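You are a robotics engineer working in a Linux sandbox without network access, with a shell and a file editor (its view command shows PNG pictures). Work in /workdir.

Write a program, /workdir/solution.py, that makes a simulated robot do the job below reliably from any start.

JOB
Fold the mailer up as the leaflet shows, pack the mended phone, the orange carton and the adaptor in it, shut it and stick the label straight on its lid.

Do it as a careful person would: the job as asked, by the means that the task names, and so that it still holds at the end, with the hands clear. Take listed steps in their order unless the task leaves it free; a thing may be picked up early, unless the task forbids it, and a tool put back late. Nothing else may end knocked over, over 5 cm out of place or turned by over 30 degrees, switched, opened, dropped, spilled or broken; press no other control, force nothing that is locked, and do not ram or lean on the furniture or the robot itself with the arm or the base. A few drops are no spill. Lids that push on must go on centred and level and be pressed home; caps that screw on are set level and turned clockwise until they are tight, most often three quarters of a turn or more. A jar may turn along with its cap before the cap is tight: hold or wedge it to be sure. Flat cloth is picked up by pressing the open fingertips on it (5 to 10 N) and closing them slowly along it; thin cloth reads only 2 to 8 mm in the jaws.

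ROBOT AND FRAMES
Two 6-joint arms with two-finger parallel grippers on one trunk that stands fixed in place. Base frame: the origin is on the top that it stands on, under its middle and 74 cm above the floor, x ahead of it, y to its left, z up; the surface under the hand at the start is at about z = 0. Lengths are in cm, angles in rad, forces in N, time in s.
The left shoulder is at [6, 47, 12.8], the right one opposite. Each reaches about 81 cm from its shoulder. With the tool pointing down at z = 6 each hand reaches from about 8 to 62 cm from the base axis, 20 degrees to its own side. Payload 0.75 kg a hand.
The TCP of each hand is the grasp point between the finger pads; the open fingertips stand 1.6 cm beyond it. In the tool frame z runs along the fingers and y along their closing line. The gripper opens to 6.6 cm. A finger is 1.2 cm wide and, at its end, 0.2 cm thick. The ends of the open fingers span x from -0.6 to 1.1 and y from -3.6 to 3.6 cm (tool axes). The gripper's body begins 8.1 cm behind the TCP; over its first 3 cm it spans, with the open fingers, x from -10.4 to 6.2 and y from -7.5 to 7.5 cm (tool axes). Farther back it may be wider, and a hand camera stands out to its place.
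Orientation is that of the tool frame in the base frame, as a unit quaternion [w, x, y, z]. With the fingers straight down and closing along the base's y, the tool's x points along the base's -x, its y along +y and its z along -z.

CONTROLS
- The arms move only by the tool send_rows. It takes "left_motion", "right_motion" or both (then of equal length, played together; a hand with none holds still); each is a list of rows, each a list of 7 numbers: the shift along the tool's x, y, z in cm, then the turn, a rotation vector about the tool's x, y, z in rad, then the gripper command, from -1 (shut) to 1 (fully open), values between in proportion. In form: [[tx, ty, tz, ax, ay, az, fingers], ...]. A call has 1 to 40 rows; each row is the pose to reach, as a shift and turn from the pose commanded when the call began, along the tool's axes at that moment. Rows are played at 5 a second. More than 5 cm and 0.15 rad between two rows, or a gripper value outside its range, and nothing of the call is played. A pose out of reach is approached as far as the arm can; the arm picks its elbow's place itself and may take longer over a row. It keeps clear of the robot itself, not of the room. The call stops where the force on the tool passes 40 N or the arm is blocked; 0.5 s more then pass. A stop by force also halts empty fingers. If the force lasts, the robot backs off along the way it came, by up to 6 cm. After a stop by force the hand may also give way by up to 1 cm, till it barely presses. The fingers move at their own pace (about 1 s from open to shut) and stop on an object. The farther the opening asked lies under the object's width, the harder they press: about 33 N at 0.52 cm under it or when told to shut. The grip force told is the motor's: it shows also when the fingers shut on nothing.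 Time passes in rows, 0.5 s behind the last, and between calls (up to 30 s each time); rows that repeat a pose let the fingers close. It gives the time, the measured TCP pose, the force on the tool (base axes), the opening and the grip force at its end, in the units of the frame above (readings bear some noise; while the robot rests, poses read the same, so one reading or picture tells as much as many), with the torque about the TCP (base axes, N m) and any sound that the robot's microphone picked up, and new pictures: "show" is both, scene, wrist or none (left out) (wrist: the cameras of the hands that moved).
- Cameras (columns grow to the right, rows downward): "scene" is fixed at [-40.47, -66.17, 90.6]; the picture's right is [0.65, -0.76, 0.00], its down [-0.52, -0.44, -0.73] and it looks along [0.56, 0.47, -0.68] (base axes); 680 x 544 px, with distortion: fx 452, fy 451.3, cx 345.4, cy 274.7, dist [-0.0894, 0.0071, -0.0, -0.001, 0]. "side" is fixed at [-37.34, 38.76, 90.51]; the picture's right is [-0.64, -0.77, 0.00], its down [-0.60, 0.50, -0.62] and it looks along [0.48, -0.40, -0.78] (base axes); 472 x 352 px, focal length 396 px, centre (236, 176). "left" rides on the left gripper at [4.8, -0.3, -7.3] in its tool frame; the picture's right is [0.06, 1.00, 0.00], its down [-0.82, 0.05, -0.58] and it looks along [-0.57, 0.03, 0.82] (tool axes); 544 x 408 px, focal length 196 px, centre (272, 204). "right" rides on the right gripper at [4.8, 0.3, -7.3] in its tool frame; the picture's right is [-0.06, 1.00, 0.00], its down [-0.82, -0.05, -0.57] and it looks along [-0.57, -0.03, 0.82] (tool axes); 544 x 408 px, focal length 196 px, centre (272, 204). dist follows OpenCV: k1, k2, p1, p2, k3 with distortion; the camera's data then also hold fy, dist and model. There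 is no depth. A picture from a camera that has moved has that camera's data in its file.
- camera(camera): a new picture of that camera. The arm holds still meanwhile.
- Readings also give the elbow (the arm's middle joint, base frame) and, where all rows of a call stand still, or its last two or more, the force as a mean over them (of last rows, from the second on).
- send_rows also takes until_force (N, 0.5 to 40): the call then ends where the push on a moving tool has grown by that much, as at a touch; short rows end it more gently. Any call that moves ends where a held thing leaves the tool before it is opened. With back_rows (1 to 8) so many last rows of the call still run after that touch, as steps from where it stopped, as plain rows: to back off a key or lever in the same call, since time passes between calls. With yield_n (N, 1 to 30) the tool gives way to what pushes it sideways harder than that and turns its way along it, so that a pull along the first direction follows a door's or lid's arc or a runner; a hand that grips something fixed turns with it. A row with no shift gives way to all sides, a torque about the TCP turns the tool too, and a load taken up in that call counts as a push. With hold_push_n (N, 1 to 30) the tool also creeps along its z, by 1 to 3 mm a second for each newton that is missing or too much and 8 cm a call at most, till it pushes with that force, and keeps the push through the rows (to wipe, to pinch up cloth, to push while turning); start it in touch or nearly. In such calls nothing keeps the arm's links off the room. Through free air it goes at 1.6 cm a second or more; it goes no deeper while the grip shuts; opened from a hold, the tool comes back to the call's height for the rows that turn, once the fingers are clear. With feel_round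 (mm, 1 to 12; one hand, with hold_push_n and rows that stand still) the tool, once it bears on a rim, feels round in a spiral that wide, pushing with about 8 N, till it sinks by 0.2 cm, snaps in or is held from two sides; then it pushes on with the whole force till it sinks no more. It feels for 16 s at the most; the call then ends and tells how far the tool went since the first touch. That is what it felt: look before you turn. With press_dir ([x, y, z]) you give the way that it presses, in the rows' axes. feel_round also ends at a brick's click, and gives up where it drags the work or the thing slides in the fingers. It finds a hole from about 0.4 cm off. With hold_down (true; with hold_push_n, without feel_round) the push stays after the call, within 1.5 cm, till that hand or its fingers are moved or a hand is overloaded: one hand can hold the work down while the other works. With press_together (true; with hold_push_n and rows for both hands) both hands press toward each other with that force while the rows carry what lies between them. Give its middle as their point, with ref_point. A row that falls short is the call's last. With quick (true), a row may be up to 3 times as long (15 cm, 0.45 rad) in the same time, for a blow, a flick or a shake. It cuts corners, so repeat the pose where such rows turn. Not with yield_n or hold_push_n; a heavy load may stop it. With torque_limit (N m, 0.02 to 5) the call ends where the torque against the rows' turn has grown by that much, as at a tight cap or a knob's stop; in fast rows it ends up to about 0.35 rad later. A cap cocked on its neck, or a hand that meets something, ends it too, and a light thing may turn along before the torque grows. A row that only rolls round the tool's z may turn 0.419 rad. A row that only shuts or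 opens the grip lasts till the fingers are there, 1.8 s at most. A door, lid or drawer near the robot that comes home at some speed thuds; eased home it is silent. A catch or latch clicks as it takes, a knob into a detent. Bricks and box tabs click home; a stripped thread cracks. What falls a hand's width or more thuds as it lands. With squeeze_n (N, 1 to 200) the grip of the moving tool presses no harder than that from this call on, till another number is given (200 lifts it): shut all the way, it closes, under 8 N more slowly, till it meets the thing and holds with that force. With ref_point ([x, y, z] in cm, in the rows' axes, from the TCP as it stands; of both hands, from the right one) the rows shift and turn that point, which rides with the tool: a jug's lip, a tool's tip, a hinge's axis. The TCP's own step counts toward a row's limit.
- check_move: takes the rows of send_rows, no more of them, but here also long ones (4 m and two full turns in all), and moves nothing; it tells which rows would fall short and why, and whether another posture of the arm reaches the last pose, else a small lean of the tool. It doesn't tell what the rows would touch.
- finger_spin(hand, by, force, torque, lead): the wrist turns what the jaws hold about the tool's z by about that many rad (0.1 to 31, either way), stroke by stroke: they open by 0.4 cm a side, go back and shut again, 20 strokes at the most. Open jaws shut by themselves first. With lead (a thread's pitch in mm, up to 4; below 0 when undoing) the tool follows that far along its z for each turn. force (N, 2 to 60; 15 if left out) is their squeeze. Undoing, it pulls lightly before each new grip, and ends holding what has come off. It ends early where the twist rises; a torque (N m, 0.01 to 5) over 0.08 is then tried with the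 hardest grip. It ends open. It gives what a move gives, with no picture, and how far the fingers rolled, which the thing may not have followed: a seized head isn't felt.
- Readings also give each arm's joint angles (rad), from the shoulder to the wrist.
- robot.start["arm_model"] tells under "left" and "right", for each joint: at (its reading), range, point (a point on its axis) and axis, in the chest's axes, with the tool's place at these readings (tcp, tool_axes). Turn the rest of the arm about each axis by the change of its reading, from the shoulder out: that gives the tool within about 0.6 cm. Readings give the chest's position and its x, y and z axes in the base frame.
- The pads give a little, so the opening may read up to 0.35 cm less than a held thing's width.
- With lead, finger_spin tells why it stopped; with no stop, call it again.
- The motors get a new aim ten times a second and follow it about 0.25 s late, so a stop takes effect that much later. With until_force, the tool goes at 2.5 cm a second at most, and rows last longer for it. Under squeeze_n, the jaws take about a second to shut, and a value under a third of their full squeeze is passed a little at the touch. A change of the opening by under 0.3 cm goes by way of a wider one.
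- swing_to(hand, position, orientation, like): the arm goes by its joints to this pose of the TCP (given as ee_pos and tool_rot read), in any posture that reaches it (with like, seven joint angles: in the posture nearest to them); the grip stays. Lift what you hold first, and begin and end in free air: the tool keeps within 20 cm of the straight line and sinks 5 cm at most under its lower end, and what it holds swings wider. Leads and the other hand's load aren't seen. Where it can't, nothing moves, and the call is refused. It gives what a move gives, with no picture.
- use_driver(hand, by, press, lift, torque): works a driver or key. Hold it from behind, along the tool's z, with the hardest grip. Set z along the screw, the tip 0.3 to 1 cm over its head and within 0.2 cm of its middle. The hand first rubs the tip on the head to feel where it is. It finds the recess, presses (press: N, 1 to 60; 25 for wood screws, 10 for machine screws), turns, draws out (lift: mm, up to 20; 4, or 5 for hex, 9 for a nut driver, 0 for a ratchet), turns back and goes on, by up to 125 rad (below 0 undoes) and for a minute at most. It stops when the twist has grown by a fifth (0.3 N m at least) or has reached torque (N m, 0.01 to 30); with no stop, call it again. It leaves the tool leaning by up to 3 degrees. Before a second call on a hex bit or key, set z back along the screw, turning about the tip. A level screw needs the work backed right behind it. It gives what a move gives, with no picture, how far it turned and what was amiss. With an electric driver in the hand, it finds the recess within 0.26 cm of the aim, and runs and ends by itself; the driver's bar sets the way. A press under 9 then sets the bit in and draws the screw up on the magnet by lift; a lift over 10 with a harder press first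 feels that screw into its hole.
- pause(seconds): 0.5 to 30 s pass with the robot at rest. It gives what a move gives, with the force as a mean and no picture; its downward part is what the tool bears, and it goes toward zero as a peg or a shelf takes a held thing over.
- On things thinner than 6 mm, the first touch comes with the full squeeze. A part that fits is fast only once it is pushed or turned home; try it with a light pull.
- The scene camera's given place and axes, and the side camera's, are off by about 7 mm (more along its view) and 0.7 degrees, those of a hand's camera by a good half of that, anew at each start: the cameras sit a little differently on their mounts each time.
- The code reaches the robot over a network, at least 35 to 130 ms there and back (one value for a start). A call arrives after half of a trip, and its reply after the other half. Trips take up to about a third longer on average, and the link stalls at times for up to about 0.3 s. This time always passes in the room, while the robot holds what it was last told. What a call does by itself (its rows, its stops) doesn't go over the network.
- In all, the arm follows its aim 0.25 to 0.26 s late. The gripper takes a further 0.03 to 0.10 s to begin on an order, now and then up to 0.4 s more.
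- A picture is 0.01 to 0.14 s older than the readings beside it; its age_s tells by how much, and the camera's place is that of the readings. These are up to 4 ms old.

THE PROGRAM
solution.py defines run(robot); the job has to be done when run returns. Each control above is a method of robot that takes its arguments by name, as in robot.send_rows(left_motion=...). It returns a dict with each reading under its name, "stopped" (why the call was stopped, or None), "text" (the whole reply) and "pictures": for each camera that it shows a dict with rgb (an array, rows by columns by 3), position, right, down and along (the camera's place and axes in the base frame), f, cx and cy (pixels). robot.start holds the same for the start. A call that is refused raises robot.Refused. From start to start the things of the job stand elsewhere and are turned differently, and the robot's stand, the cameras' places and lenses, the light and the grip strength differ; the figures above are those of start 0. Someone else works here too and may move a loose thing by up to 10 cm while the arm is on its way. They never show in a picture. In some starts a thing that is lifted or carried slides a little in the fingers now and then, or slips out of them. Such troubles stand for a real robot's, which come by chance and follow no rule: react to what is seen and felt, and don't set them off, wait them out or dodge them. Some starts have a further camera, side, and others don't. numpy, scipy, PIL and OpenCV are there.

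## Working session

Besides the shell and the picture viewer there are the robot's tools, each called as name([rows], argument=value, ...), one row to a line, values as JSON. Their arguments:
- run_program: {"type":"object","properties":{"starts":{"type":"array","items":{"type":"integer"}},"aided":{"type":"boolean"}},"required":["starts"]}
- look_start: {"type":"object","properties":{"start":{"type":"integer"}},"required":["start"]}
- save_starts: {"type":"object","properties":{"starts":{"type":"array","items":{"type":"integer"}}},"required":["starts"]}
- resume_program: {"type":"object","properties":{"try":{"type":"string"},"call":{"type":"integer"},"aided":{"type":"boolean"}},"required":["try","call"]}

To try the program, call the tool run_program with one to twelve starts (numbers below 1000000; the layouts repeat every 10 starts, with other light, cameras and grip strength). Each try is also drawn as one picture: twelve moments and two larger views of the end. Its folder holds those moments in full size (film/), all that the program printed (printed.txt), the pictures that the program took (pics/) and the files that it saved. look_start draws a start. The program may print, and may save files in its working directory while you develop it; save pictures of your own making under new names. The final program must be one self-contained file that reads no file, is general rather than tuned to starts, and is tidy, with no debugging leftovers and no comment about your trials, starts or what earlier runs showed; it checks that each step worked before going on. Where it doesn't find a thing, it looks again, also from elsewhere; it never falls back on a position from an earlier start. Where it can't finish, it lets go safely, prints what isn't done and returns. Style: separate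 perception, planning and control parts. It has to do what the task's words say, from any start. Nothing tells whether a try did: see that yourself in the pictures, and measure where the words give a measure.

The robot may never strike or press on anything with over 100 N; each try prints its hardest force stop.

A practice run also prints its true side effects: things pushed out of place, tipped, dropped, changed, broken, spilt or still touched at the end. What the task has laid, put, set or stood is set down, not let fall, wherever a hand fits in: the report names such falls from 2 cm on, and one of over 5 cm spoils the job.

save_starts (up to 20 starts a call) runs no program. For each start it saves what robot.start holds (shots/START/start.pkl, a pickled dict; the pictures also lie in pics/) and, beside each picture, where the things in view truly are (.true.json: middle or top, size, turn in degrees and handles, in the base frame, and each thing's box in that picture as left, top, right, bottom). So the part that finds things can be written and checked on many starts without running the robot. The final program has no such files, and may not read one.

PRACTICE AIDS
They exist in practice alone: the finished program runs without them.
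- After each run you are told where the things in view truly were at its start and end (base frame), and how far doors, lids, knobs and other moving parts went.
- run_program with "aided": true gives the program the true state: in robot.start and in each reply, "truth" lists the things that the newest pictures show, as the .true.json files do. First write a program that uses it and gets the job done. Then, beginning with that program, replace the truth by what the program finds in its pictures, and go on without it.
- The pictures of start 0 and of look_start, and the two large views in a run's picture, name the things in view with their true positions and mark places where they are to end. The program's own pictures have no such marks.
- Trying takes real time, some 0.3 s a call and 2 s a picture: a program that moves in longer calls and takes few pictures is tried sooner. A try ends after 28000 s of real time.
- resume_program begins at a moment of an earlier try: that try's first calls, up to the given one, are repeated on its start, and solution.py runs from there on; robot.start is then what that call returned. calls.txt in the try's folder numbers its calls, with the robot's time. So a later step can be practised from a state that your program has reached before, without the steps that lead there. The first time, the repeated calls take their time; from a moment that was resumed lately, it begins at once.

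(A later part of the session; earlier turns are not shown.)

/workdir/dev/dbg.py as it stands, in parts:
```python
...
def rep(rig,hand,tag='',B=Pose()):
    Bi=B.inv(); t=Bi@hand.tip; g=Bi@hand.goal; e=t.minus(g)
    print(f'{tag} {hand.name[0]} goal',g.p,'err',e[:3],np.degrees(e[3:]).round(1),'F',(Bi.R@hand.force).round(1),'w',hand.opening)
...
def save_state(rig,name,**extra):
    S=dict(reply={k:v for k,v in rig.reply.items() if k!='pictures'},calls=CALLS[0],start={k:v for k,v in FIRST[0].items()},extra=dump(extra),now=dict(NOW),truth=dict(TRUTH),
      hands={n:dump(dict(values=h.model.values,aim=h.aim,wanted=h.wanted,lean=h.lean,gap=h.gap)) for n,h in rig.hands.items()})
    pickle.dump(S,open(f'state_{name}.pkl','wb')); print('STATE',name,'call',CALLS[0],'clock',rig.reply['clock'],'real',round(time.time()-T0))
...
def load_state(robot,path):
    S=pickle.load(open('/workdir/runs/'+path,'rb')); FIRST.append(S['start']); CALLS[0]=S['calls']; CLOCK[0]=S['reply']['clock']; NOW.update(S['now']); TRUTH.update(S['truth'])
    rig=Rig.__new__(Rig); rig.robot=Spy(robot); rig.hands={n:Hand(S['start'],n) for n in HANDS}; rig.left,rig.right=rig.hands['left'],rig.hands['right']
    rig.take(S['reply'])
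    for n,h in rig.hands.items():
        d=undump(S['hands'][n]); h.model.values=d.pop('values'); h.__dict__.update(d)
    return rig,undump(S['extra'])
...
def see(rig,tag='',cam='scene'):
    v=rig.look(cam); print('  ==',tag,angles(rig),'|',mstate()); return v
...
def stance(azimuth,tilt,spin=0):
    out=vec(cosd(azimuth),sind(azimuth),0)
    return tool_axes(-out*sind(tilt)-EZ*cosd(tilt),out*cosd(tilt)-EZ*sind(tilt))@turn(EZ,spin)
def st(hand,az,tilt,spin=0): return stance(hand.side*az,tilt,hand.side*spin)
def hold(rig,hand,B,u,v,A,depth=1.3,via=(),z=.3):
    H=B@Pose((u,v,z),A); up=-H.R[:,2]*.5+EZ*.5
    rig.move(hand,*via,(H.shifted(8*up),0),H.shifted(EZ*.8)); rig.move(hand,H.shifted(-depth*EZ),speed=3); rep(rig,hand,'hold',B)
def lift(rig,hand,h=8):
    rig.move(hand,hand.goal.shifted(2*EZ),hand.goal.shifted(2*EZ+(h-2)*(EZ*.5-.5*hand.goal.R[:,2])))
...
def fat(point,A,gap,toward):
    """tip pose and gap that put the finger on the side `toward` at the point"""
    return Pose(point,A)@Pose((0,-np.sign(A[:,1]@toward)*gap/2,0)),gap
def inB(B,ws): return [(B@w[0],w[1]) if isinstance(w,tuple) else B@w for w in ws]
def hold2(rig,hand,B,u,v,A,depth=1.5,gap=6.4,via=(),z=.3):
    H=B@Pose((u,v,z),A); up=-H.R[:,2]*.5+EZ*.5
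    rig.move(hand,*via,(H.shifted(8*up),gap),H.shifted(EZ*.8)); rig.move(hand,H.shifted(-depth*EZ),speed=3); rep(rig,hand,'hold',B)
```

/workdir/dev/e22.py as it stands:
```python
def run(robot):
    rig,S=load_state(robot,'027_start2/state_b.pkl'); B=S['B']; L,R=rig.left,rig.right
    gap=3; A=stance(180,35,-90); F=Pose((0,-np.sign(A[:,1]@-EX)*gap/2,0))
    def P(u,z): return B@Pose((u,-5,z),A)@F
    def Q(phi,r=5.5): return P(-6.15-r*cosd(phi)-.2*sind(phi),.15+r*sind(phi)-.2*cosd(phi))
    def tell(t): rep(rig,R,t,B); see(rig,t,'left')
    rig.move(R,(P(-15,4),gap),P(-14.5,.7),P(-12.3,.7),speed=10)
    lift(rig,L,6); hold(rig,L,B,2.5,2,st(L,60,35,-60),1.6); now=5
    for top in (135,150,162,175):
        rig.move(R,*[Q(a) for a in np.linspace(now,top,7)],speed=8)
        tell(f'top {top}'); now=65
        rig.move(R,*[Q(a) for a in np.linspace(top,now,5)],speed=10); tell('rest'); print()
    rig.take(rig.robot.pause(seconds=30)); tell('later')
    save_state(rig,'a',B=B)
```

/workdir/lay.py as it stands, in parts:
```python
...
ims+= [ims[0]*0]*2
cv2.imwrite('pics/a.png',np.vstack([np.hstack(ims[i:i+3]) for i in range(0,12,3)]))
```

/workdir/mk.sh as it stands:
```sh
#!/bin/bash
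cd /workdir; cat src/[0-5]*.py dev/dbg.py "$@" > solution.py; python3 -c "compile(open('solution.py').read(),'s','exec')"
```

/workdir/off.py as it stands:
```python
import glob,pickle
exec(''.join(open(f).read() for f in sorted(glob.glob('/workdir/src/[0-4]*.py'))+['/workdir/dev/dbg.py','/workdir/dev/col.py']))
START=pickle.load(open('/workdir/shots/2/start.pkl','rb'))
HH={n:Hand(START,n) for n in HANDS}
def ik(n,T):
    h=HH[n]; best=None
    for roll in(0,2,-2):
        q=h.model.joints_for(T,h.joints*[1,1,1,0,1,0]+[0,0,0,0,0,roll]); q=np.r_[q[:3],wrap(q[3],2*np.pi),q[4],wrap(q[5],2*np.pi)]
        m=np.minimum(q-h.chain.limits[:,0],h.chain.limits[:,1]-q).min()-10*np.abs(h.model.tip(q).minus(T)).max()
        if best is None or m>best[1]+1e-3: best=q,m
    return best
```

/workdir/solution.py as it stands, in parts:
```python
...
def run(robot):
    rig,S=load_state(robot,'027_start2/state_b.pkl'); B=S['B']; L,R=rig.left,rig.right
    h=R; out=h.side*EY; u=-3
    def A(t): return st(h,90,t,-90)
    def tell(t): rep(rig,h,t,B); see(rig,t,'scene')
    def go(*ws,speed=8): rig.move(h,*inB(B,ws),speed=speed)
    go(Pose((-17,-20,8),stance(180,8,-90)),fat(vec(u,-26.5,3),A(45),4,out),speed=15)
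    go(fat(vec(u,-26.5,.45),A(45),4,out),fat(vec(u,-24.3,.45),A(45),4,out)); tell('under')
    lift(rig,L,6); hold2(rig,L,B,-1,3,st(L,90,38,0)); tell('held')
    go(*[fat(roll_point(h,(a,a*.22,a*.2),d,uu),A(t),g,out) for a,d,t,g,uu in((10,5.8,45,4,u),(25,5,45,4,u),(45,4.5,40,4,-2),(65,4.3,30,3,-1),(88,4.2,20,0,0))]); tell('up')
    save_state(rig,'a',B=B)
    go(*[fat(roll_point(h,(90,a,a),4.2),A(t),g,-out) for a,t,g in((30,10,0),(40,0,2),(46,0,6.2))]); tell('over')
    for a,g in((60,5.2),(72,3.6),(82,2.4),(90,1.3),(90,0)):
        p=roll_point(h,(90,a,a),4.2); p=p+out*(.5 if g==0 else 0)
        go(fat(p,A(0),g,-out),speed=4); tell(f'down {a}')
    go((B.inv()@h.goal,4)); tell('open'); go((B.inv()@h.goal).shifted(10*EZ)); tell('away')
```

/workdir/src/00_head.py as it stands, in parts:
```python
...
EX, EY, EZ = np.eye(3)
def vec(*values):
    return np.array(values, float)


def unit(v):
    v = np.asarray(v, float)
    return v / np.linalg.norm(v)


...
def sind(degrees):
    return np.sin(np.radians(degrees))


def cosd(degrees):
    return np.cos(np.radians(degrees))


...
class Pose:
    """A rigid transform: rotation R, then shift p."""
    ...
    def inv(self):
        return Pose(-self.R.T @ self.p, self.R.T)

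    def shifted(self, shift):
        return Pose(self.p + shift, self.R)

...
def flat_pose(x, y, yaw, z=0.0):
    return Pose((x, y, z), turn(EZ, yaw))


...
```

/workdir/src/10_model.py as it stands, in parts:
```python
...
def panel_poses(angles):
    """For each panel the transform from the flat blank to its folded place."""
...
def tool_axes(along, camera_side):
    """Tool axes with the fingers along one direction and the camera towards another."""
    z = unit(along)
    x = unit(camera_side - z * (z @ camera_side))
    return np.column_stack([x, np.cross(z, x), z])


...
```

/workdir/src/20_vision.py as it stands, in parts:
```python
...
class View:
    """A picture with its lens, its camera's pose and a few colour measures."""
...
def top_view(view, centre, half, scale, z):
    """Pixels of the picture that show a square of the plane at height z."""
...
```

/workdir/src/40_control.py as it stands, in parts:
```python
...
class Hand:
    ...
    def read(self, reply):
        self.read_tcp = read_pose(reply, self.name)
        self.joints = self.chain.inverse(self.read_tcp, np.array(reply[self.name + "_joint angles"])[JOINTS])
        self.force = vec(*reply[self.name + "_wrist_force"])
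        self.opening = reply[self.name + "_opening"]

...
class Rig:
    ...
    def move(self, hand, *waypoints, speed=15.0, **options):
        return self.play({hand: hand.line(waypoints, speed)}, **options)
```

resume_program(try="027_start2", call=78, aided=true)

```text
start 2: the program ran to its end; ended at 157 s after 25 calls; force stops 3, the hardest at 56 N; side effects: send box is still touched; picture: runs/033_start2/film.png
truly, at the start (base frame, cm): mailer middle [19.9, -4.8, 0.2], turned -102.0 degrees; mended phone middle [6.2, 21.9, 0.8], turned -108.0 degrees; mailer inside top [20.3, -4.9, 0.3], turned -102.0 degrees; orange carton middle [6.2, 33.3, 0.8], turned -110.0 degrees; adaptor middle [27.7, 23.9, 1.1], turned -108.0 degrees; label middle [24.0, -46.6, 7.5], turned -78.0 degrees; mailer lid middle [38.7, -8.9, 0.2], turned to -0.0 degrees (shut 90.0, open 0.0); mailer back wall middle [29.4, -6.9, 0.2], turned to -0.0 degrees (shut 90.0, open 0.0); mailer right lid wing middle [36.2, -20.5, 0.2], turned to 0.0 degrees (shut 90.0, open 0.0); mailer right back ear middle [26.6, -19.3, 0.2], turned to 0.0 degrees (shut 90.0, open 0.0); mailer tuck flap middle [47.7, -10.9, 0.2], turned to -0.0 degrees (shut 90.0, open 0.0); mailer left lid wing middle [41.3, 2.6, 0.2], turned to 0.0 degrees (shut 90.0, open 0.0); mailer left inner wall middle [24.6, 16.3, 0.2], turned to 0.0 degrees (shut 90.0, open 0.0); mailer right outer wall middle [17.0, -18.4, 0.2], turned to 0.0 degrees (shut 90.0, open 0.0); mailer left back ear middle [32.0, 5.6, 0.2], turned to 0.0 degrees (shut 90.0, open 0.0); mailer left wall top middle [23.7, 12.5, 0.2], turned to 0.0 degrees (shut 90.0, open 0.0)
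truly, at the end (base frame, cm): mailer middle [25.2, -7.3, 0.2], turned -92.0 degrees; mended phone middle [6.2, 21.9, 0.8], turned -108.0 degrees; mailer inside top [25.6, -7.3, 0.3], turned -92.0 degrees; orange carton middle [6.2, 33.3, 0.8], turned -110.0 degrees; adaptor middle [27.7, 23.9, 1.1], turned -108.0 degrees; label middle [24.0, -46.6, 7.5], turned -78.0 degrees; mailer front wall middle [15.5, -7.0, 0.3], turned to 0.7 degrees (shut 90.0, open 0.0); mailer left outer wall middle [25.6, 6.6, 0.2], turned to 0.6 degrees (shut 90.0, open 0.0); mailer back wall middle [34.9, -7.6, 0.7], turned to 8.4 degrees (shut 90.0, open 0.0); mailer left front ear middle [16.0, 5.7, 0.3], turned to 0.0 degrees (shut 90.0, open 0.0); mailer left back ear middle [35.1, 5.2, 0.6], turned to 0.0 degrees (shut 90.0, open 0.0); mailer right outer wall middle [24.8, -21.2, 0.2], turned to 0.6 degrees (shut 90.0, open 0.0); mailer right wall top middle [24.7, -25.1, 0.3], turned to 0.0 degrees (shut 90.0, open 0.0); mailer right back ear middle [34.3, -20.3, 0.6], turned to 0.1 degrees (shut 90.0, open 0.0); mailer right front ear middle [15.3, -19.8, 0.3], turned to 0.0 degrees (shut 90.0, open 0.0); mailer left inner wall middle [25.8, 14.3, 0.3], turned to -0.0 degrees (shut 90.0, open 0.0)
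truly, parts that move: mailer lid turns from 90 (shut) to 0 (open) degrees: -0 at the start, -0 to 0.1 on the way, 0.1 at the end; mailer back wall turns from 90 (shut) to 0 (open) degrees: -0 at the start, -0 to 8.4 on the way, 8.4 at the end; mailer right lid wing turns from 90 (shut) to 0 (open) degrees: 0 at the start, 0 to 0.1 on the way, 0.1 at the end; mailer right back ear turns from 90 (shut) to 0 (open) degrees: 0 at the start, 0 to 0.1 on the way, 0.1 at the end; mailer tuck flap turns from 90 (shut) to 0 (open) degrees: -0 at the start, -0 to -0 on the way, -0 at the end; mailer left lid wing turns from 90 (shut) to 0 (open) degrees: 0 at the start, 0 to 0.1 on the way, 0.1 at the end; mailer left inner wall turns from 90 (shut) to 0 (open) degrees: 0 at the start, 0 to 0 on the way, -0 at the end; mailer right outer wall turns from 90 (shut) to 0 (open) degrees: 0 at the start, 0 to 0.9 on the way, 0.6 at the end
   >> call 79 stopped in row 24 (right hand): the force on the tool passed its limit at 40 N (the readings are from after the stop); the commanded pose is now the measured one
   >> call 80 stopped in row 3 (right hand): the force on the tool passed its limit at 46 N (the readings are from after the stop); the commanded pose is now the measured one
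under r goal [ -4.09 -24.12   5.49] err [0. 0. 0.] [0. 0. 0.] F [-2.1 -2.5  4.2] w 4.03
  == under back=8 outerR=1 | mailer [25.3, -7.3, 1.1] -2.0 tilt 8
hold l goal [-1.   3.  -1.2] err [ 0.24 -0.68  1.99] [-2.3 -0.6  0.1] F [ 1.8 -0.2  4.4] w 6.35
held r goal [ -4.09 -24.12   5.49] err [-0.03 -0.02 -0.02] [-0.1 -0.1  0.3] F [-1.1 -1.   2.5] w 4.03
  == held back=8 | mailer [25.2, -7.3, 0.3] -2.0 tilt 1
   >> call 86 stopped in row 3 (right hand): the force on the tool passed its limit at 56 N (the readings are from after the stop); the commanded pose is now the measured one
up r goal [ -3.17 -23.83   5.74] err [0. 0. 0.] [0. 0. 0.] F [-0.5 -0.4  4.9] w 4.03
  == up back=8 | mailer [25.2, -7.3, 0.2] -2.0 tilt 0
STATE a call 87 clock 142.5 real 20
over r goal [ 0.   -8.69  7.79] err [-0.45  0.18  0.18] [-0.1 -1.   1.8] F [ 6.  11.4 -0.1] w 6.23
  == over back=8 | mailer [25.2, -7.3, 0.2] -2.0 tilt 0
down 60 r goal [-0.   -8.56  5.67] err [-0.37  0.17  0.13] [ 0.2 -1.1  1.3] F [1.7 2.2 5.2] w 5.21
  == down 60 back=8 | mailer [25.2, -7.3, 0.2] -2.0 tilt 0
down 72 r goal [-0.   -8.8   4.19] err [-0.4   0.13  0.12] [-0.2 -0.9  1.7] F [1.  1.9 4.7] w 3.65
  == down 72 back=8 | mailer [25.2, -7.3, 0.2] -2.0 tilt 0
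down 82 r goal [-0.   -9.46  3.37] err [-0.28  0.2   0.18] [-0.2 -0.8  1.8] F [ 5.8 10.4 -2.2] w 2.38
  == down 82 back=8 | mailer [25.2, -7.3, 0.2] -2.0 tilt 0
down 90 r goal [  0.   -10.05   3.05] err [-0.24  0.15  0.17] [-0.3 -0.8  1.8] F [ 6.1 11.2 -2.3] w 1.27
  == down 90 back=8 | mailer [25.2, -7.3, 0.2] -2.0 tilt 0
down 90 r goal [-0.   -9.9   3.05] err [-0.19  0.13  0.19] [-0.1 -0.9  1.3] F [-5.3 -8.3 -1. ] w 0.0
  == down 90 back=8 | mailer [25.2, -7.3, 0.2] -2.0 tilt 0
open r goal [-0.   -9.9   3.05] err [-0.2   0.15  0.19] [-0.1 -0.9  1.3] F [0.4 1.7 0.7] w 4.01
  == open back=8 | mailer [25.2, -7.3, 0.2] -2.0 tilt 0
away r goal [-0.   -9.9  13.05] err [-0.35  0.16  0.25] [-0.1 -1.   1.3] F [ 0.1  0.5 -6.8] w 4.01
  == away back=8 | mailer [25.2, -7.3, 0.2] -2.0 tilt 0
```

```bash
cd /workdir; cat lay.py; cat > /tmp/t.py <<'EOF'
exec(open('off.py').read())
import json
tiles=[]
for n in range(10):
    T={}
    for f in glob.glob(f'shots/{n}/pics/*.true.json')+glob.glob(f'shots/{n+10}/pics/*.true.json'):
        j=json.load(open(f)); j=j['things'] if isinstance(j,dict) else j
        for t in j: T[t['name']]=t
    print(n,'; '.join(f"{k} {T[k]['centre']} {T[k]['yaw']}" for k in('mailer','mended phone','orange carton','adaptor','label') if k in T))
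    S=pickle.load(open(f'shots/{n}/start.pkl','rb')); v=View(S['pictures']['scene'],'scene')
    px=top_view(v,vec(25,0),60,3,0).astype(np.float32); im=cv2.remap(cv2.cvtColor(v.rgb,cv2.COLOR_RGB2BGR),px[...,0],px[...,1],1)
    im=np.ascontiguousarray(im.transpose(1,0,2)[::-1,::-1])
    def P(p): return np.round(np.c_[(60-p[:,1])*3,(85-p[:,0])*3]).astype(np.int32)
    for k,sz in(('mended phone',(4.8,11.4)),('orange carton',(4.6,6.6)),('adaptor',(3.8,6.4)),('label',(6,9))):
        if k in T: cv2.polylines(im,[P(flat_pose(*T[k]['centre'][:2],T[k]['yaw'])@(np.array([(1,1,0),(1,-1,0),(-1,-1,0),(-1,1,0)])*[*sz,0]/2))],True,(0,255,0))
    cv2.putText(im,str(n),(5,25),0,1,(255,255,255),2); tiles.append(im[60:300])
cv2.imwrite('pics/a.png',np.vstack([np.hstack(tiles[i:i+3]+[tiles[0]*0]*(3-len(tiles[i:i+3]))) for i in range(0,10,3)]))
print([t for t in T.values() if t['name'] in('label','adaptor')])
EOF
python /tmp/t.py
```

```text
import json,glob,pickle
exec(open('src/00_head.py').read()); exec(open('src/10_model.py').read())
ims=[]
for n in range(10):
    T={}
    for s in (n,n+10):
      for f in glob.glob(f'shots/{s}/**/*.true.json',recursive=True):
        d=json.load(open(f)); d=d if isinstance(d,list) else d.get('things',d)
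        for t in d: T.setdefault(t['name'],t)
    if n==0: print({k:{a:b for a,b in v.items() if a!='box'} for k,v in T.items() if not k.startswith('mailer ')})
    sc=3.6; im=np.full((int(85*sc),int(125*sc),3),255,np.uint8)
    def px(P): P=np.atleast_2d(P); return np.round(np.c_[(62-P[:,1])*sc,(68-P[:,0])*sc]).astype(np.int32)
    m=T['mailer']; M=flat_pose(*m['centre'][:2],m['yaw']+90)
    for o in OUTLINES.values(): cv2.polylines(im,[px(M@o)],True,(60,110,160),1,cv2.LINE_AA)
    for k,t in T.items():
        if k.startswith('mailer'): continue
        c=t.get('centre') or t.get('top'); s=t['size']; P=flat_pose(c[0],c[1],t['yaw'])
        cv2.polylines(im,[px(P@(np.array([[1,1,0],[1,-1,0],[-1,-1,0],[-1,1,0]])*s/2))],True,(200,0,0),1,cv2.LINE_AA)
    for c,r in(((0,0),4.7),((6,47),10),((6,-47),10)): cv2.circle(im,tuple(px(np.array(c))[0].tolist()),int(r*sc),(0,0,0),1)
    cv2.line(im,(0,int(8*sc)),(1000,int(8*sc)),(0,0,0))
    cv2.putText(im,f"{n}: {m['centre'][:2]} {m['yaw']+90:.0f}",(5,18),0,.5,(0,0,0)); cv2.rectangle(im,(0,0),(im.shape[1]-1,im.shape[0]-1),(0,0,0)); ims.append(im)
ims+= [ims[0]*0]*2
cv2.imwrite('pics/a.png',np.vstack([np.hstack(ims[i:i+3]) for i in range(0,12,3)]))
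0 mailer [14.5, -9.0, 0.2] -95.0; mended phone [5.2, 25.9, 0.8] -93.0; orange carton [20.1, 32.6, 0.8] -87.0; adaptor [17.3, 22.6, 1.1] -102.0; label [29.2, -42.6, 7.5] -127.0
1 mailer [22.3, -12.7, 0.2] -68.0; mended phone [5.1, 24.5, 0.8] -90.0; orange carton [21.1, 25.7, 0.8] -109.0; adaptor [26.9, 18.1, 1.1] -100.0; label [26.1, -48.7, 7.5] -98.0
2 mailer [19.9, -4.8, 0.2] -102.0; mended phone [6.2, 21.9, 0.8] -108.0; orange carton [6.2, 33.3, 0.8] -110.0; adaptor [27.7, 23.9, 1.1] -108.0; label [24.0, -46.6, 7.5] -78.0
3 mailer [16.6, -5.7, 0.2] -101.0; mended phone [4.4, 19.4, 0.8] -62.0; orange carton [26.3, 31.7, 0.8] -95.0; adaptor [20.0, 24.0, 1.1] -110.0; label [26.4, -45.7, 7.5] -69.0
4 mailer [17.5, -6.2, 0.2] -90.0; mended phone [5.6, 23.2, 0.8] -80.0; orange carton [15.2, 32.7, 0.8] -48.0; adaptor [33.2, 15.6, 1.1] -78.0; label [29.4, -33.5, 7.5] -90.0
5 mailer [16.9, -6.4, 0.2] -104.0; mended phone [6.3, 23.5, 0.8] -69.0; orange carton [23.7, 32.3, 0.8] -108.0; adaptor [29.1, 22.3, 1.1] -113.0; label [26.9, -36.3, 7.5] -99.0
6 mailer [20.8, -0.5, 0.2] -53.0; mended phone [2.7, 24.6, 0.8] -94.0; orange carton [20.5, 35.6, 0.8] -48.0; adaptor [17.8, 23.4, 1.1] -104.0; label [27.7, -48.2, 7.5] -124.0
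7 mailer [16.4, -10.8, 0.2] -92.0; mended phone [5.5, 20.3, 0.8] -87.0; orange carton [19.4, 35.7, 0.8] -118.0; adaptor [18.6, 23.0, 1.1] -79.0; label [24.1, -40.2, 9.0] -82.0
8 mailer [17.7, -13.5, 0.2] -56.0; mended phone [4.7, 22.7, 0.8] -65.0; orange carton [19.8, 30.6, 0.8] -80.0; adaptor [25.9, 20.4, 1.1] -87.0; label [23.8, -50.4, 7.5] -77.0
9 mailer [24.7, -4.0, 0.2] -118.0; mended phone [6.5, 25.7, 0.8] -79.0; orange carton [30.3, 26.9, 0.8] -83.0; adaptor [19.7, 19.6, 1.1] -99.0; label [26.3, -40.2, 7.5] -63.0
[{'name': 'adaptor', 'centre': [19.7, 19.6, 1.1], 'size': [3.8, 6.4, 2.1], 'yaw': -99.0, 'tilt': 0, 'foot_top_z': [0.0, 2.1]}, {'name': 'label', 'centre': [26.3, -40.2, 7.5], 'size': [6.0, 9.0, 0.0], 'yaw': -63.0, 'tilt': 0, 'foot_top_z': [7.4, 7.6]}]
```

View /workdir/pics/a.png

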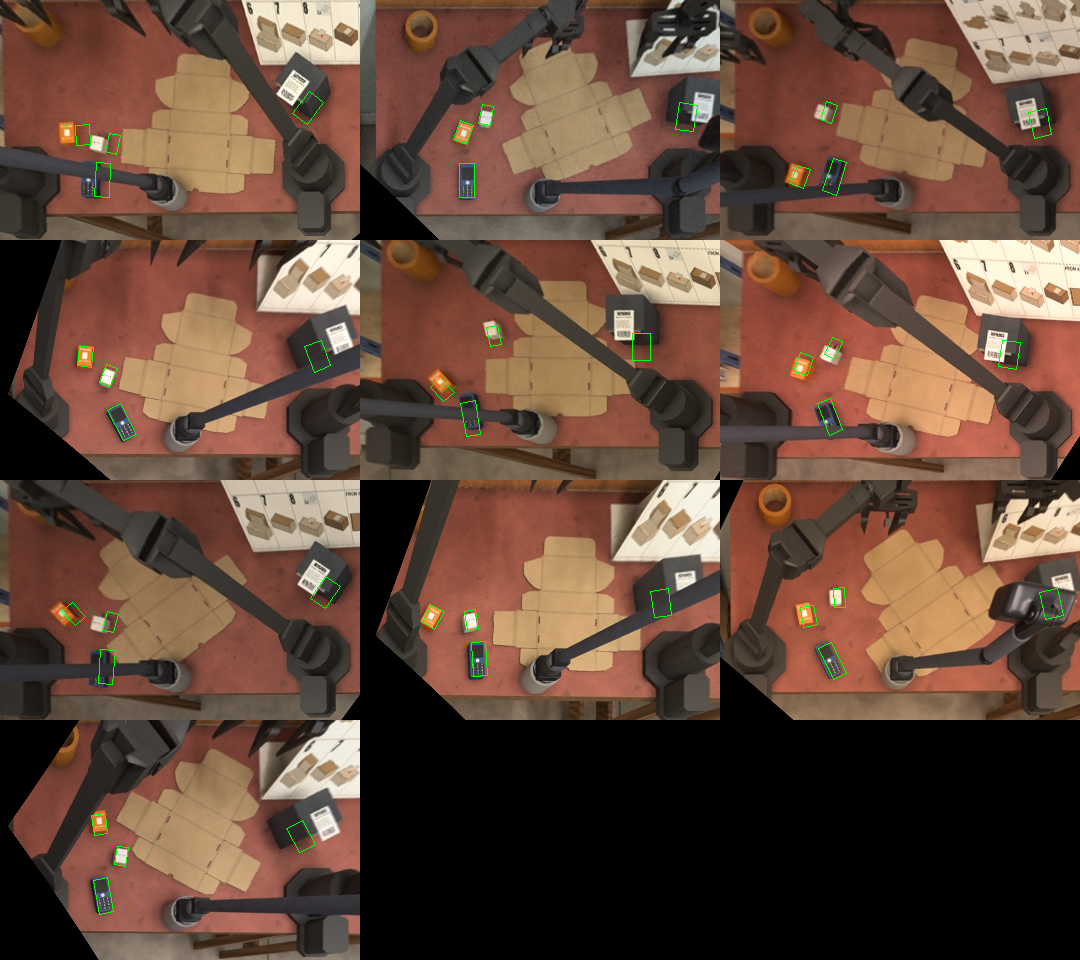

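```bash
cd /workdir; cat > dev/e23.py <<'EOF'
def roll_point(hand,a,s,u=0):
    side='L' if hand.side>0 else 'R'
    n='outer' if s<7.1 else 'inner'
    return panel_poses({'outer'+side:a[0],'top'+side:a[1],'inner'+side:a[2]})[n+side]@vec(u,hand.side*(10.3+s),-.05)
def run(robot):
    rig,S=load_state(robot,'027_start2/state_b.pkl'); B=S['B']; L,R=rig.left,rig.right
    h=R; out=h.side*EY; u=-3
    def A(t,az=90): return st(h,az,t,-90)
    def tell(t,c='scene'): rep(rig,h,t,B); see(rig,t,c)
    def go(*ws,speed=8): assert rig.move(h,*inB(B,ws),speed=speed)
    o=unit(out-EX)
    go(Pose((-17,-18,8),stance(180,8,-90)),fat(vec(-8,-20,3),A(42,180),4,o),speed=15)
    go(fat(vec(-7.5,-20,.45),A(42,180),4,o),fat(vec(-4.9,-20,.45),A(42,180),4,o)); tell('under')
    lift(rig,L,6); hold2(rig,L,B,-1,3,st(L,90,38,0),depth=1.2); tell('held')
    go(*[fat(roll_point(h,(a,a*k,a*k),s,uu),A(t,az),g,o) for a,k,s,t,az,g,uu in((10,0,9.7,42,180,4,-4.6),(25,0,9.7,42,170,4,-4.2),(45,.1,10,40,145,3,-3.5),(65,.15,11,30,115,1.5,-2.5),(88,.2,12,20,90,0,-1))]); tell('up')
    save_state(rig,'a',B=B)
    go(*[fat(roll_point(h,(90,a,a),12),A(t),g,-out) for a,t,g in((30,10,0),(40,0,2),(46,0,6.2))]); tell('over')
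    for a,g in((60,5.2),(72,3.6),(82,2.4),(90,1.3),(90,0)):
        p=roll_point(h,(90,a,a),12); p=p+out*(.5 if g==0 else 0)
        go(fat(p,A(0),g,-out),speed=4); tell(f'down {a}','right')
    go((B.inv()@h.goal,4)); tell('open'); go((B.inv()@h.goal).shifted(10*EZ)); tell('away')
EOF
./mk.sh dev/e23.py
```

```text
(no output)
```

resume_program(try="027_start2", call=78, aided=true)

```text
start 2: the program crashed; ended at 128 s after 0 calls; force stops 0; side effects: send box back is still touched; picture: runs/034_start2/film.png
truly, at the start (base frame, cm): mailer middle [19.9, -4.8, 0.2], turned -102.0 degrees; mended phone middle [6.2, 21.9, 0.8], turned -108.0 degrees; mailer inside top [20.3, -4.9, 0.3], turned -102.0 degrees; orange carton middle [6.2, 33.3, 0.8], turned -110.0 degrees; adaptor middle [27.7, 23.9, 1.1], turned -108.0 degrees; label middle [24.0, -46.6, 7.5], turned -78.0 degrees; mailer lid middle [38.7, -8.9, 0.2], turned to -0.0 degrees (shut 90.0, open 0.0); mailer back wall middle [29.4, -6.9, 0.2], turned to -0.0 degrees (shut 90.0, open 0.0); mailer right lid wing middle [36.2, -20.5, 0.2], turned to 0.0 degrees (shut 90.0, open 0.0); mailer right back ear middle [26.6, -19.3, 0.2], turned to 0.0 degrees (shut 90.0, open 0.0); mailer tuck flap middle [47.7, -10.9, 0.2], turned to -0.0 degrees (shut 90.0, open 0.0); mailer left lid wing middle [41.3, 2.6, 0.2], turned to 0.0 degrees (shut 90.0, open 0.0); mailer left inner wall middle [24.6, 16.3, 0.2], turned to 0.0 degrees (shut 90.0, open 0.0); mailer right outer wall middle [17.0, -18.4, 0.2], turned to 0.0 degrees (shut 90.0, open 0.0); mailer left back ear middle [32.0, 5.6, 0.2], turned to 0.0 degrees (shut 90.0, open 0.0); mailer left wall top middle [23.7, 12.5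, 0.2], turned to 0.0 degrees (shut 90.0, open 0.0)
truly, at the end (base frame, cm): mailer middle [25.2, -7.3, 1.0], turned -92.0 degrees; mended phone middle [6.2, 21.9, 0.8], turned -108.0 degrees; orange carton middle [6.2, 33.3, 0.8], turned -110.0 degrees; adaptor middle [27.7, 23.9, 1.1], turned -108.0 degrees; label middle [24.0, -46.6, 7.5], turned -78.0 degrees; mailer back wall middle [34.9, -7.6, 0.2], turned to 7.6 degrees (shut 90.0, open 0.0); mailer right back ear middle [34.4, -20.3, 0.2], turned to 0.1 degrees (shut 90.0, open 0.0); mailer lid middle [44.4, -7.8, 0.2], turned to 0.1 degrees (shut 90.0, open 0.0); mailer right lid wing middle [44.1, -19.7, 0.2], turned to 0.1 degrees (shut 90.0, open 0.0); mailer front wall middle [15.7, -7.0, 2.3], turned to 0.7 degrees (shut 90.0, open 0.0); mailer right outer wall middle [24.9, -21.2, 1.0], turned to 0.9 degrees (shut 90.0, open 0.0); mailer right front ear middle [15.4, -19.8, 2.3], turned to 0.0 degrees (shut 90.0, open 0.0); mailer left back ear middle [35.1, 5.2, 0.2], turned to 0.0 degrees (shut 90.0, open 0.0); mailer right wall top middle [24.8, -25.1, 1.1], turned to 0.0 degrees (shut 90.0, open 0.0); mailer left lid wing middle [44.8, 4.0, 0.2], turned to 0.1 degrees (shut 90.0, open 0.0); mailer left outer wall middle [25.6, 6.6, 1.0], turned to 0.8 degrees (shut 90.0, open 0.0)
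truly, parts that move: mailer lid turns from 90 (shut) to 0 (open) degrees: -0 at the start, -0 to 0.1 on the way, 0.1 at the end; mailer back wall turns from 90 (shut) to 0 (open) degrees: -0 at the start, -0 to 7.6 on the way, 7.6 at the end; mailer right lid wing turns from 90 (shut) to 0 (open) degrees: 0 at the start, 0 to 0.1 on the way, 0.1 at the end; mailer right back ear turns from 90 (shut) to 0 (open) degrees: 0 at the start, 0 to 0.1 on the way, 0.1 at the end; mailer tuck flap turns from 90 (shut) to 0 (open) degrees: -0 at the start, -0 to -0 on the way, -0 at the end; mailer left lid wing turns from 90 (shut) to 0 (open) degrees: 0 at the start, 0 to 0.1 on the way, 0.1 at the end; mailer left inner wall turns from 90 (shut) to 0 (open) degrees: 0 at the start, 0 to 0 on the way, 0 at the end; mailer right outer wall turns from 90 (shut) to 0 (open) degrees: 0 at the start, 0 to 0.9 on the way, 0.9 at the end
Traceback (most recent call last):
  File "solution.py", line 780, in run
    go(Pose((-17,-18,8),stance(180,8,-90)),fat(vec(-8,-20,3),A(42,180),4,o),speed=15)
    ~~^^^^^^^^^^^^^^^^^^^^^^^^^^^^^^^^^^^^^^^^^^^^^^^^^^^^^^^^^^^^^^^^^^^^^^^^^^^^^^^
  File "solution.py", line 778, in go
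    def go(*ws,speed=8): assert rig.move(h,*inB(B,ws),speed=speed)
                                ~~~~~~~~^^^^^^^^^^^^^^^^^^^^^^^^^^
  File "solution.py", line 649, in move
    return self.play({hand: hand.line(waypoints, speed)}, **options)
                            ~~~~~~~~~^^^^^^^^^^^^^^^^^^
  File "solution.py", line 578, in line
    joints = self.solve(pose.nudged(delta * k / count), joints)
  File "solution.py", line 566, in solve
    raise Failed(f"the {self.name} hand cannot reach {tip.p.round(1)} (joints {joints.round(2)})")
<run_path>.Failed: the right hand cannot reach [ 15.  -26.3   5.4] (joints [ 1.78 -0.39  2.7  -0.85  0.92  3.02])
```

```bash
cd /workdir; cat >> dev/dbg.py <<'EOF'
def sc(hand,az,tilt,cam):
    """written for the left hand: body leans to az by tilt, camera side towards heading cam"""
    m=vec(1,hand.side,1); return tool_axes(-m*vec(cosd(az)*sind(tilt),sind(az)*sind(tilt),cosd(tilt)),m*vec(cosd(cam),sind(cam),0))
EOF
cat > dev/e23.py <<'EOF'
def roll_point(hand,a,s,u=0):
    side='L' if hand.side>0 else 'R'
    n='outer' if s<7.1 else 'inner'
    return panel_poses({'outer'+side:a[0],'top'+side:a[1],'inner'+side:a[2]})[n+side]@vec(u,hand.side*(10.3+s),-.05)
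def run(robot):
    rig,S=load_state(robot,'027_start2/state_b.pkl'); B=S['B']; L,R=rig.left,rig.right
    h=R; out=h.side*EY; u=-3
    def A(t,az=90,cam=180): return sc(h,az,t,cam)
    def tell(t,c='scene'): rep(rig,h,t,B); see(rig,t,c)
    def go(*ws,speed=8): assert rig.move(h,*inB(B,ws),speed=speed)
    o=-EX; A0=A(42,180,90)
    go(Pose((-17,-18,8),stance(180,8,-90)),fat(vec(-8,-20,3),A0,4,o),speed=15)
    go(fat(vec(-7.5,-20,.45),A0,4,o),fat(vec(-4.9,-20,.45),A0,4,o)); tell('under')
    lift(rig,L,6); hold2(rig,L,B,-1,3,st(L,90,38,0),depth=1.2); tell('held')
    go(*[fat(roll_point(h,(a,a*k,a*k),s,uu),A(t,az,cam),g,o) for a,k,s,t,az,cam,g,uu in((10,0,9.7,42,180,90,4,-4.6),(25,0,9.7,42,170,90,4,-4.4),(45,.1,10,42,145,90,3,-4.2),(60,.1,10.5,40,120,105,0,-4),(75,.15,11.3,30,100,140,0,-3),(88,.2,12,20,90,180,0,-1))]); tell('up')
    save_state(rig,'a',B=B)
    go(*[fat(roll_point(h,(90,a,a),12),A(t),g,-out) for a,t,g in((30,10,0),(40,0,2),(46,0,6.2))]); tell('over')
    for a,g in((60,5.2),(72,3.6),(82,2.4),(90,1.3),(90,0)):
        p=roll_point(h,(90,a,a),12); p=p+out*(.5 if g==0 else 0)
        go(fat(p,A(0),g,-out),speed=4); tell(f'down {a}','right')
    go((B.inv()@h.goal,4)); tell('open'); go((B.inv()@h.goal).shifted(10*EZ)); tell('away')
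EOF
./mk.sh dev/e23.py
```

```text
(no output)
```

resume_program(try="027_start2", call=78, aided=true)

```text
start 2: the program ran to its end; ended at 158 s after 25 calls; force stops 0; side effects: send box is still touched; picture: runs/035_start2/film.png
truly, at the start (base frame, cm): mailer middle [19.9, -4.8, 0.2], turned -102.0 degrees; mended phone middle [6.2, 21.9, 0.8], turned -108.0 degrees; mailer inside top [20.3, -4.9, 0.3], turned -102.0 degrees; orange carton middle [6.2, 33.3, 0.8], turned -110.0 degrees; adaptor middle [27.7, 23.9, 1.1], turned -108.0 degrees; label middle [24.0, -46.6, 7.5], turned -78.0 degrees; mailer lid middle [38.7, -8.9, 0.2], turned to -0.0 degrees (shut 90.0, open 0.0); mailer back wall middle [29.4, -6.9, 0.2], turned to -0.0 degrees (shut 90.0, open 0.0); mailer right lid wing middle [36.2, -20.5, 0.2], turned to 0.0 degrees (shut 90.0, open 0.0); mailer right back ear middle [26.6, -19.3, 0.2], turned to 0.0 degrees (shut 90.0, open 0.0); mailer tuck flap middle [47.7, -10.9, 0.2], turned to -0.0 degrees (shut 90.0, open 0.0); mailer left lid wing middle [41.3, 2.6, 0.2], turned to 0.0 degrees (shut 90.0, open 0.0); mailer left inner wall middle [24.6, 16.3, 0.2], turned to 0.0 degrees (shut 90.0, open 0.0); mailer right outer wall middle [17.0, -18.4, 0.2], turned to 0.0 degrees (shut 90.0, open 0.0); mailer left back ear middle [32.0, 5.6, 0.2], turned to 0.0 degrees (shut 90.0, open 0.0); mailer left wall top middle [23.7, 12.5, 0.2], turned to 0.0 degrees (shut 90.0, open 0.0)
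truly, at the end (base frame, cm): mailer middle [26.0, -7.6, 0.2], turned -87.0 degrees; mended phone middle [6.2, 21.9, 0.8], turned -108.0 degrees; mailer inside top [26.4, -7.6, 0.3], turned -87.0 degrees; orange carton middle [6.2, 33.3, 0.8], turned -110.0 degrees; adaptor middle [27.7, 23.9, 1.1], turned -108.0 degrees; label middle [24.0, -46.6, 7.5], turned -78.0 degrees; mailer front wall middle [16.3, -8.1, 0.2], turned to 0.7 degrees (shut 90.0, open 0.0); mailer left outer wall middle [25.3, 6.2, 0.2], turned to 0.5 degrees (shut 90.0, open 0.0); mailer back wall middle [35.6, -7.2, 0.8], turned to 9.9 degrees (shut 90.0, open 0.0); mailer left front ear middle [15.8, 4.6, 0.3], turned to 1.2 degrees (shut 90.0, open 0.0); mailer left back ear middle [34.9, 5.6, 0.8], turned to 0.8 degrees (shut 90.0, open 0.0); mailer right outer wall middle [26.6, -21.3, 1.4], turned to 20.6 degrees (shut 90.0, open 0.0); mailer right wall top middle [26.8, -24.9, 2.8], turned to 0.8 degrees (shut 90.0, open 0.0); mailer right inner wall middle [27.0, -28.6, 3.9], turned to -4.8 degrees (shut 90.0, open 0.0); mailer right front ear middle [17.0, -20.8, 0.2], turned to 0.4 degrees (shut 90.0, open 0.0); mailer left inner wall middle [24.9, 13.9, 0.3], turned to -0.0 degrees (shut 90.0, open 0.0)
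truly, parts that move: mailer lid turns from 90 (shut) to 0 (open) degrees: -0 at the start, -0 to 0.1 on the way, 0.1 at the end; mailer back wall turns from 90 (shut) to 0 (open) degrees: -0 at the start, -0 to 9.9 on the way, 9.9 at the end; mailer right lid wing turns from 90 (shut) to 0 (open) degrees: 0 at the start, 0 to 0.1 on the way, 0.1 at the end; mailer right back ear turns from 90 (shut) to 0 (open) degrees: 0 at the start, 0 to 0.1 on the way, 0.1 at the end; mailer tuck flap turns from 90 (shut) to 0 (open) degrees: -0 at the start, -0 to -0 on the way, -0 at the end; mailer left lid wing turns from 90 (shut) to 0 (open) degrees: 0 at the start, 0 to 0.1 on the way, 0.1 at the end; mailer left inner wall turns from 90 (shut) to 0 (open) degrees: 0 at the start, 0 to 0 on the way, -0 at the end; mailer right outer wall turns from 90 (shut) to 0 (open) degrees: 0 at the start, 0 to 20.6 on the way, 20.6 at the end
under r goal [ -3.41 -20.     1.79] err [-0.02  0.19  0.27] [0.4 0.1 0. ] F [-1.2  2.9  2.8] w 3.95
  == under back=8 outerR=1 | mailer [25.2, -7.3, 1.0] -2.0 tilt 8
hold l goal [-1.   3.  -0.9] err [ 0.19 -0.42  1.41] [-1.6 -0.2  0.1] F [-1.9  8.9 18.9] w 6.44
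held r goal [ -3.41 -20.     1.79] err [0.01 0.12 0.22] [0.3 0.  0.2] F [-0.3  2.   1.5] w 3.97
  == held back=10 outerR=10 backearL=1 topR=1 frontearL=1 | mailer [25.2, -7.3, 0.2] -1.0 tilt 0
up r goal [-1.   -8.23 11.54] err [ 0.12 -0.03  0.1 ] [-0.1 -0.3  0.1] F [-5.7 -6.8 -3.4] w 0.0
  == up back=10 outerR=21 backearL=1 topR=1 innerR=-5 frontearL=1 | mailer [26.0, -7.6, 0.2] 3.0 tilt 0
STATE a call 87 clock 145.9 real 25
over r goal [ 0.   -8.69  7.79] err [0.04 0.01 0.03] [-0.2 -0.1  0.3] F [ 5.5 10.2  0.2] w 6.17
  == over back=10 outerR=21 backearL=1 topR=1 innerR=-5 frontearL=1 | mailer [26.0, -7.6, 0.2] 3.0 tilt 0
down 60 r goal [-0.   -8.56  5.67] err [0.04 0.1  0.09] [-0.1 -0.2 -0.1] F [1.2 2.1 5.3] w 5.17
  == down 60 back=10 outerR=21 backearL=1 topR=1 innerR=-5 frontearL=1 | mailer [26.0, -7.6, 0.2] 3.0 tilt 0
down 72 r goal [-0.   -8.8   4.19] err [0.03 0.08 0.09] [ 0.  -0.3  0.3] F [1.1 1.9 4.7] w 3.63
  == down 72 back=10 outerR=21 backearL=1 topR=1 innerR=-5 frontearL=1 | mailer [26.0, -7.6, 0.2] 3.0 tilt 0
down 82 r goal [-0.   -9.46  3.37] err [0.06 0.16 0.08] [ 0.2 -0.4  0.4] F [ 5.8 10.1 -0.3] w 2.39
  == down 82 back=10 outerR=21 backearL=1 topR=1 innerR=-5 frontearL=1 | mailer [26.0, -7.6, 0.2] 3.0 tilt 0
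down 90 r goal [  0.   -10.05   3.05] err [0.08 0.05 0.05] [ 0.1 -0.2  0.4] F [ 6.1 10.9 -1.9] w 1.29
  == down 90 back=10 outerR=21 backearL=1 topR=1 innerR=-5 frontearL=1 | mailer [26.0, -7.6, 0.2] 3.0 tilt 0
down 90 r goal [-0.   -9.9   3.05] err [0.17 0.04 0.09] [ 0.1 -0.4 -0.1] F [-4.8 -9.2 -0.9] w 0.0
  == down 90 back=10 outerR=21 backearL=1 topR=1 innerR=-5 frontearL=1 | mailer [26.0, -7.6, 0.2] 3.0 tilt 0
open r goal [-0.   -9.9   3.05] err [0.18 0.07 0.05] [ 0.1 -0.4 -0.1] F [1.2 2.2 0.9] w 3.97
  == open back=10 outerR=21 backearL=1 topR=1 innerR=-5 frontearL=1 | mailer [26.0, -7.6, 0.2] 3.0 tilt 0
away r goal [-0.   -9.9  13.05] err [0.05 0.   0.03] [ 0.  -0.2 -0.1] F [ 0.3  0.4 -8. ] w 3.97
  == away back=10 outerR=21 backearL=1 topR=1 innerR=-5 frontearL=1 | mailer [26.0, -7.6, 0.2] 3.0 tilt 0
```

```bash
cd /workdir; cat > dev/e23.py <<'EOF'
def roll_point(hand,a,s,u=0):
    side='L' if hand.side>0 else 'R'
    n='outer' if s<7.1 else 'inner'
    return panel_poses({'outer'+side:a[0],'top'+side:a[1],'inner'+side:a[2]})[n+side]@vec(u,hand.side*(10.3+s),-.05)
def run(robot):
    rig,S=load_state(robot,'027_start2/state_b.pkl'); B=S['B']; L,R=rig.left,rig.right
    h=L; out=h.side*EY; u=-3.5
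    def A(t,az=90,cam=180): return sc(h,az,t,cam)
    def tell(t,c='scene'): rep(rig,h,t,B); see(rig,t,c)
    def go(*ws,speed=8): assert rig.move(h,*inB(B,ws),speed=speed)
    lift(rig,L,8); go(Pose((0,20,10),A(30)),fat(vec(u,26.3,4),A(45),4,out),speed=15)
    hold(rig,R,B,8.7,-3,st(R,90,20,-90),1,via=[B@Pose((-15,-8,10),stance(180,8,-90)),B@Pose((-5,-10,10),st(R,90,20,0))])
    go(fat(vec(u,25.8,.3),A(45),4,out),fat(vec(u,24,.3),A(45),4,out)); tell('under')
    lift(rig,R,6); hold2(rig,R,B,-1,-3,st(R,90,38,0),depth=1.2); tell('held')
    for ws in ((10,0,13.7,45,4,u),(25,.1,13.2,45,4,u),(45,.15,12.6,42,3,-3)),((60,.2,12.2,38,2,-2),(75,.2,12,30,1,-1),(88,.2,12,20,0,0)):
        go(*[fat(roll_point(h,(a,a*k,a*k),s,uu),A(t),g,out) for a,k,s,t,g,uu in ws]); tell('up')
    save_state(rig,'a',B=B)
    go(*[fat(roll_point(h,(90,a,a),12),A(t),g,-out) for a,t,g in((30,10,0),(40,0,2),(46,0,6.2))]); tell('over')
    for a,g in((60,5.2),(72,3.6),(82,2.4),(90,1.3),(90,0)):
        p=roll_point(h,(90,a,a),12); p=p+out*(.5 if g==0 else 0)
        go(fat(p,A(0),g,-out),speed=4); tell(f'down {a}','left')
    go((B.inv()@h.goal,4)); tell('open'); go((B.inv()@h.goal).shifted(10*EZ)); tell('away')
EOF
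./mk.sh dev/e23.py
```

```text
(no output)
```

resume_program(try="027_start2", call=78, aided=true)

```text
start 2: the program crashed; ended at 153 s after 13 calls; force stops 1, the hardest at 40 N; side effects: send box is still touched; send box left inner is still touched; picture: runs/036_start2/film.png
truly, at the start (base frame, cm): mailer middle [19.9, -4.8, 0.2], turned -102.0 degrees; mended phone middle [6.2, 21.9, 0.8], turned -108.0 degrees; mailer inside top [20.3, -4.9, 0.3], turned -102.0 degrees; orange carton middle [6.2, 33.3, 0.8], turned -110.0 degrees; adaptor middle [27.7, 23.9, 1.1], turned -108.0 degrees; label middle [24.0, -46.6, 7.5], turned -78.0 degrees; mailer lid middle [38.7, -8.9, 0.2], turned to -0.0 degrees (shut 90.0, open 0.0); mailer back wall middle [29.4, -6.9, 0.2], turned to -0.0 degrees (shut 90.0, open 0.0); mailer right lid wing middle [36.2, -20.5, 0.2], turned to 0.0 degrees (shut 90.0, open 0.0); mailer right back ear middle [26.6, -19.3, 0.2], turned to 0.0 degrees (shut 90.0, open 0.0); mailer tuck flap middle [47.7, -10.9, 0.2], turned to -0.0 degrees (shut 90.0, open 0.0); mailer left lid wing middle [41.3, 2.6, 0.2], turned to 0.0 degrees (shut 90.0, open 0.0); mailer left inner wall middle [24.6, 16.3, 0.2], turned to 0.0 degrees (shut 90.0, open 0.0); mailer right outer wall middle [17.0, -18.4, 0.2], turned to 0.0 degrees (shut 90.0, open 0.0); mailer left back ear middle [32.0, 5.6, 0.2], turned to 0.0 degrees (shut 90.0, open 0.0); mailer left wall top middle [23.7, 12.5, 0.2], turned to 0.0 degrees (shut 90.0, open 0.0)
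truly, at the end (base frame, cm): mailer middle [25.3, -7.2, 0.2], turned -92.0 degrees; mended phone middle [6.2, 21.9, 0.8], turned -108.0 degrees; mailer inside top [25.7, -7.2, 0.3], turned -92.0 degrees; orange carton middle [6.2, 33.3, 0.8], turned -110.0 degrees; adaptor middle [27.7, 23.9, 1.1], turned -108.0 degrees; label middle [24.0, -46.6, 7.5], turned -78.0 degrees; mailer left inner wall middle [25.6, 0.6, 10.3], turned to -32.2 degrees (shut 90.0, open 0.0); mailer left wall top middle [25.5, -0.4, 6.7], turned to -14.3 degrees (shut 90.0, open 0.0); mailer left outer wall middle [25.6, 1.4, 3.3], turned to 119.2 degrees (shut 90.0, open 0.0); mailer front wall middle [15.6, -6.8, 0.2], turned to 0.7 degrees (shut 90.0, open 0.0); mailer right outer wall middle [24.7, -21.0, 0.2], turned to 0.7 degrees (shut 90.0, open 0.0); mailer back wall middle [34.9, -7.5, 0.7], turned to 9.4 degrees (shut 90.0, open 0.0); mailer right front ear middle [15.2, -19.5, 0.2], turned to 0.4 degrees (shut 90.0, open 0.0); mailer right back ear middle [34.3, -20.3, 0.7], turned to 0.1 degrees (shut 90.0, open 0.0); mailer right wall top middle [24.6, -24.9, 0.2], turned to -0.0 degrees (shut 90.0, open 0.0); mailer left front ear middle [16.2, 6.0, 0.2], turned to 0.0 degrees (shut 90.0, open 0.0)
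truly, parts that move: mailer lid turns from 90 (shut) to 0 (open) degrees: -0 at the start, -0 to 0.1 on the way, 0.1 at the end; mailer back wall turns from 90 (shut) to 0 (open) degrees: -0 at the start, -0 to 9.4 on the way, 9.4 at the end; mailer right lid wing turns from 90 (shut) to 0 (open) degrees: 0 at the start, 0 to 0.1 on the way, 0.1 at the end; mailer right back ear turns from 90 (shut) to 0 (open) degrees: 0 at the start, 0 to 0.1 on the way, 0.1 at the end; mailer tuck flap turns from 90 (shut) to 0 (open) degrees: -0 at the start, -0 to -0 on the way, -0 at the end; mailer left lid wing turns from 90 (shut) to 0 (open) degrees: 0 at the start, 0 to 0.1 on the way, 0.1 at the end; mailer left inner wall turns from 90 (shut) to 0 (open) degrees: 0 at the start, -32.2 to 7.5 on the way, -32.2 at the end; mailer right outer wall turns from 90 (shut) to 0 (open) degrees: 0 at the start, 0 to 1.2 on the way, 0.7 at the end
hold r goal [ 8.7 -3.  -0.7] err [0.02 0.08 0.77] [ 0.6 -0.   0.1] F [-3.  -6.3 18.5] w 0.0
under l goal [-3.5  22.59  1.71] err [ 0.13 -0.14  0.03] [-0.1  0.1  0.5] F [-4.3  5.6  3.4] w 3.95
  == under back=8 outerR=1 outerL=1 | mailer [25.2, -7.2, 1.1] -2.0 tilt 8
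hold r goal [-1.  -3.  -0.9] err [0.24 0.52 1.43] [ 2.2 -0.4 -0.6] F [ -6.1 -16.6  28.6] w 6.48
held l goal [-3.5  22.59  1.71] err [ 0.24 -0.23  0.06] [-0.2 -0.   0.6] F [-2.   3.8  3.1] w 3.97
  == held back=9 innerL=2 topL=2 outerL=4 | mailer [25.2, -7.2, 0.2] -2.0 tilt 0
up l goal [-3.   17.32 10.71] err [0.02 0.09 0.03] [-0.1  0.1  0. ] F [-5.4  6.8 -1.6] w 2.98
  == up back=9 innerL=8 topL=8 outerL=43 | mailer [25.2, -7.2, 0.2] -2.0 tilt 0
   >> call 91 stopped in row 8 (right hand): the force on the tool passed its limit at 40 N (the readings are from after the stop); the commanded pose is now the measured one
Traceback (most recent call last):
  File "solution.py", line 787, in run
    go(*[fat(roll_point(h,(a,a*k,a*k),s,uu),A(t),g,out) for a,k,s,t,g,uu in ws]); tell('up')
    ~~^^^^^^^^^^^^^^^^^^^^^^^^^^^^^^^^^^^^^^^^^^^^^^^^^^^^^^^^^^^^^^^^^^^^^^^^^^
  File "solution.py", line 781, in go
    def go(*ws,speed=8): assert rig.move(h,*inB(B,ws),speed=speed)
                                ~~~~~~~~^^^^^^^^^^^^^^^^^^^^^^^^^^
AssertionError
```

```bash
cd /workdir; python - <<'EOF'
s=open('dev/e23.py').read()
a=s.index("    for ws in ((10,0"); b=s.index("    for a,g in((60,5.2)")
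s=s[:a]+'''    save_state(rig,'a',B=B)
    for ws in ((10,0,13.7,45,4,u),(25,4,13.2,45,4,u),(45,8,12.6,45,4,-3),(60,11,12.4,45,4,-2),(75,15,12.3,45,4,-1),(88,20,12.3,45,4,0)),((90,28,12.3,42,4,0),):
        go(*[fat(roll_point(h,(a,k,k),s,uu),A(t),g,out) for a,k,s,t,g,uu in ws]); tell('up')
    go(fat(roll_point(h,(90,34,34),12.3),A(30),0,out),*[fat(roll_point(h,(90,a,a),12.3),A(t),g,-out) for a,t,g in((42,10,0),(47,0,2),(49,0,6.4))]); tell('over')
'''+s[b:]
s=s.replace('depth=1.2','depth=.6').replace("(90,a,a),12);","(90,a,a),12.3);")
open('dev/e23.py','w').write(s)
EOF
./mk.sh dev/e23.py
```

```text
(no output)
```

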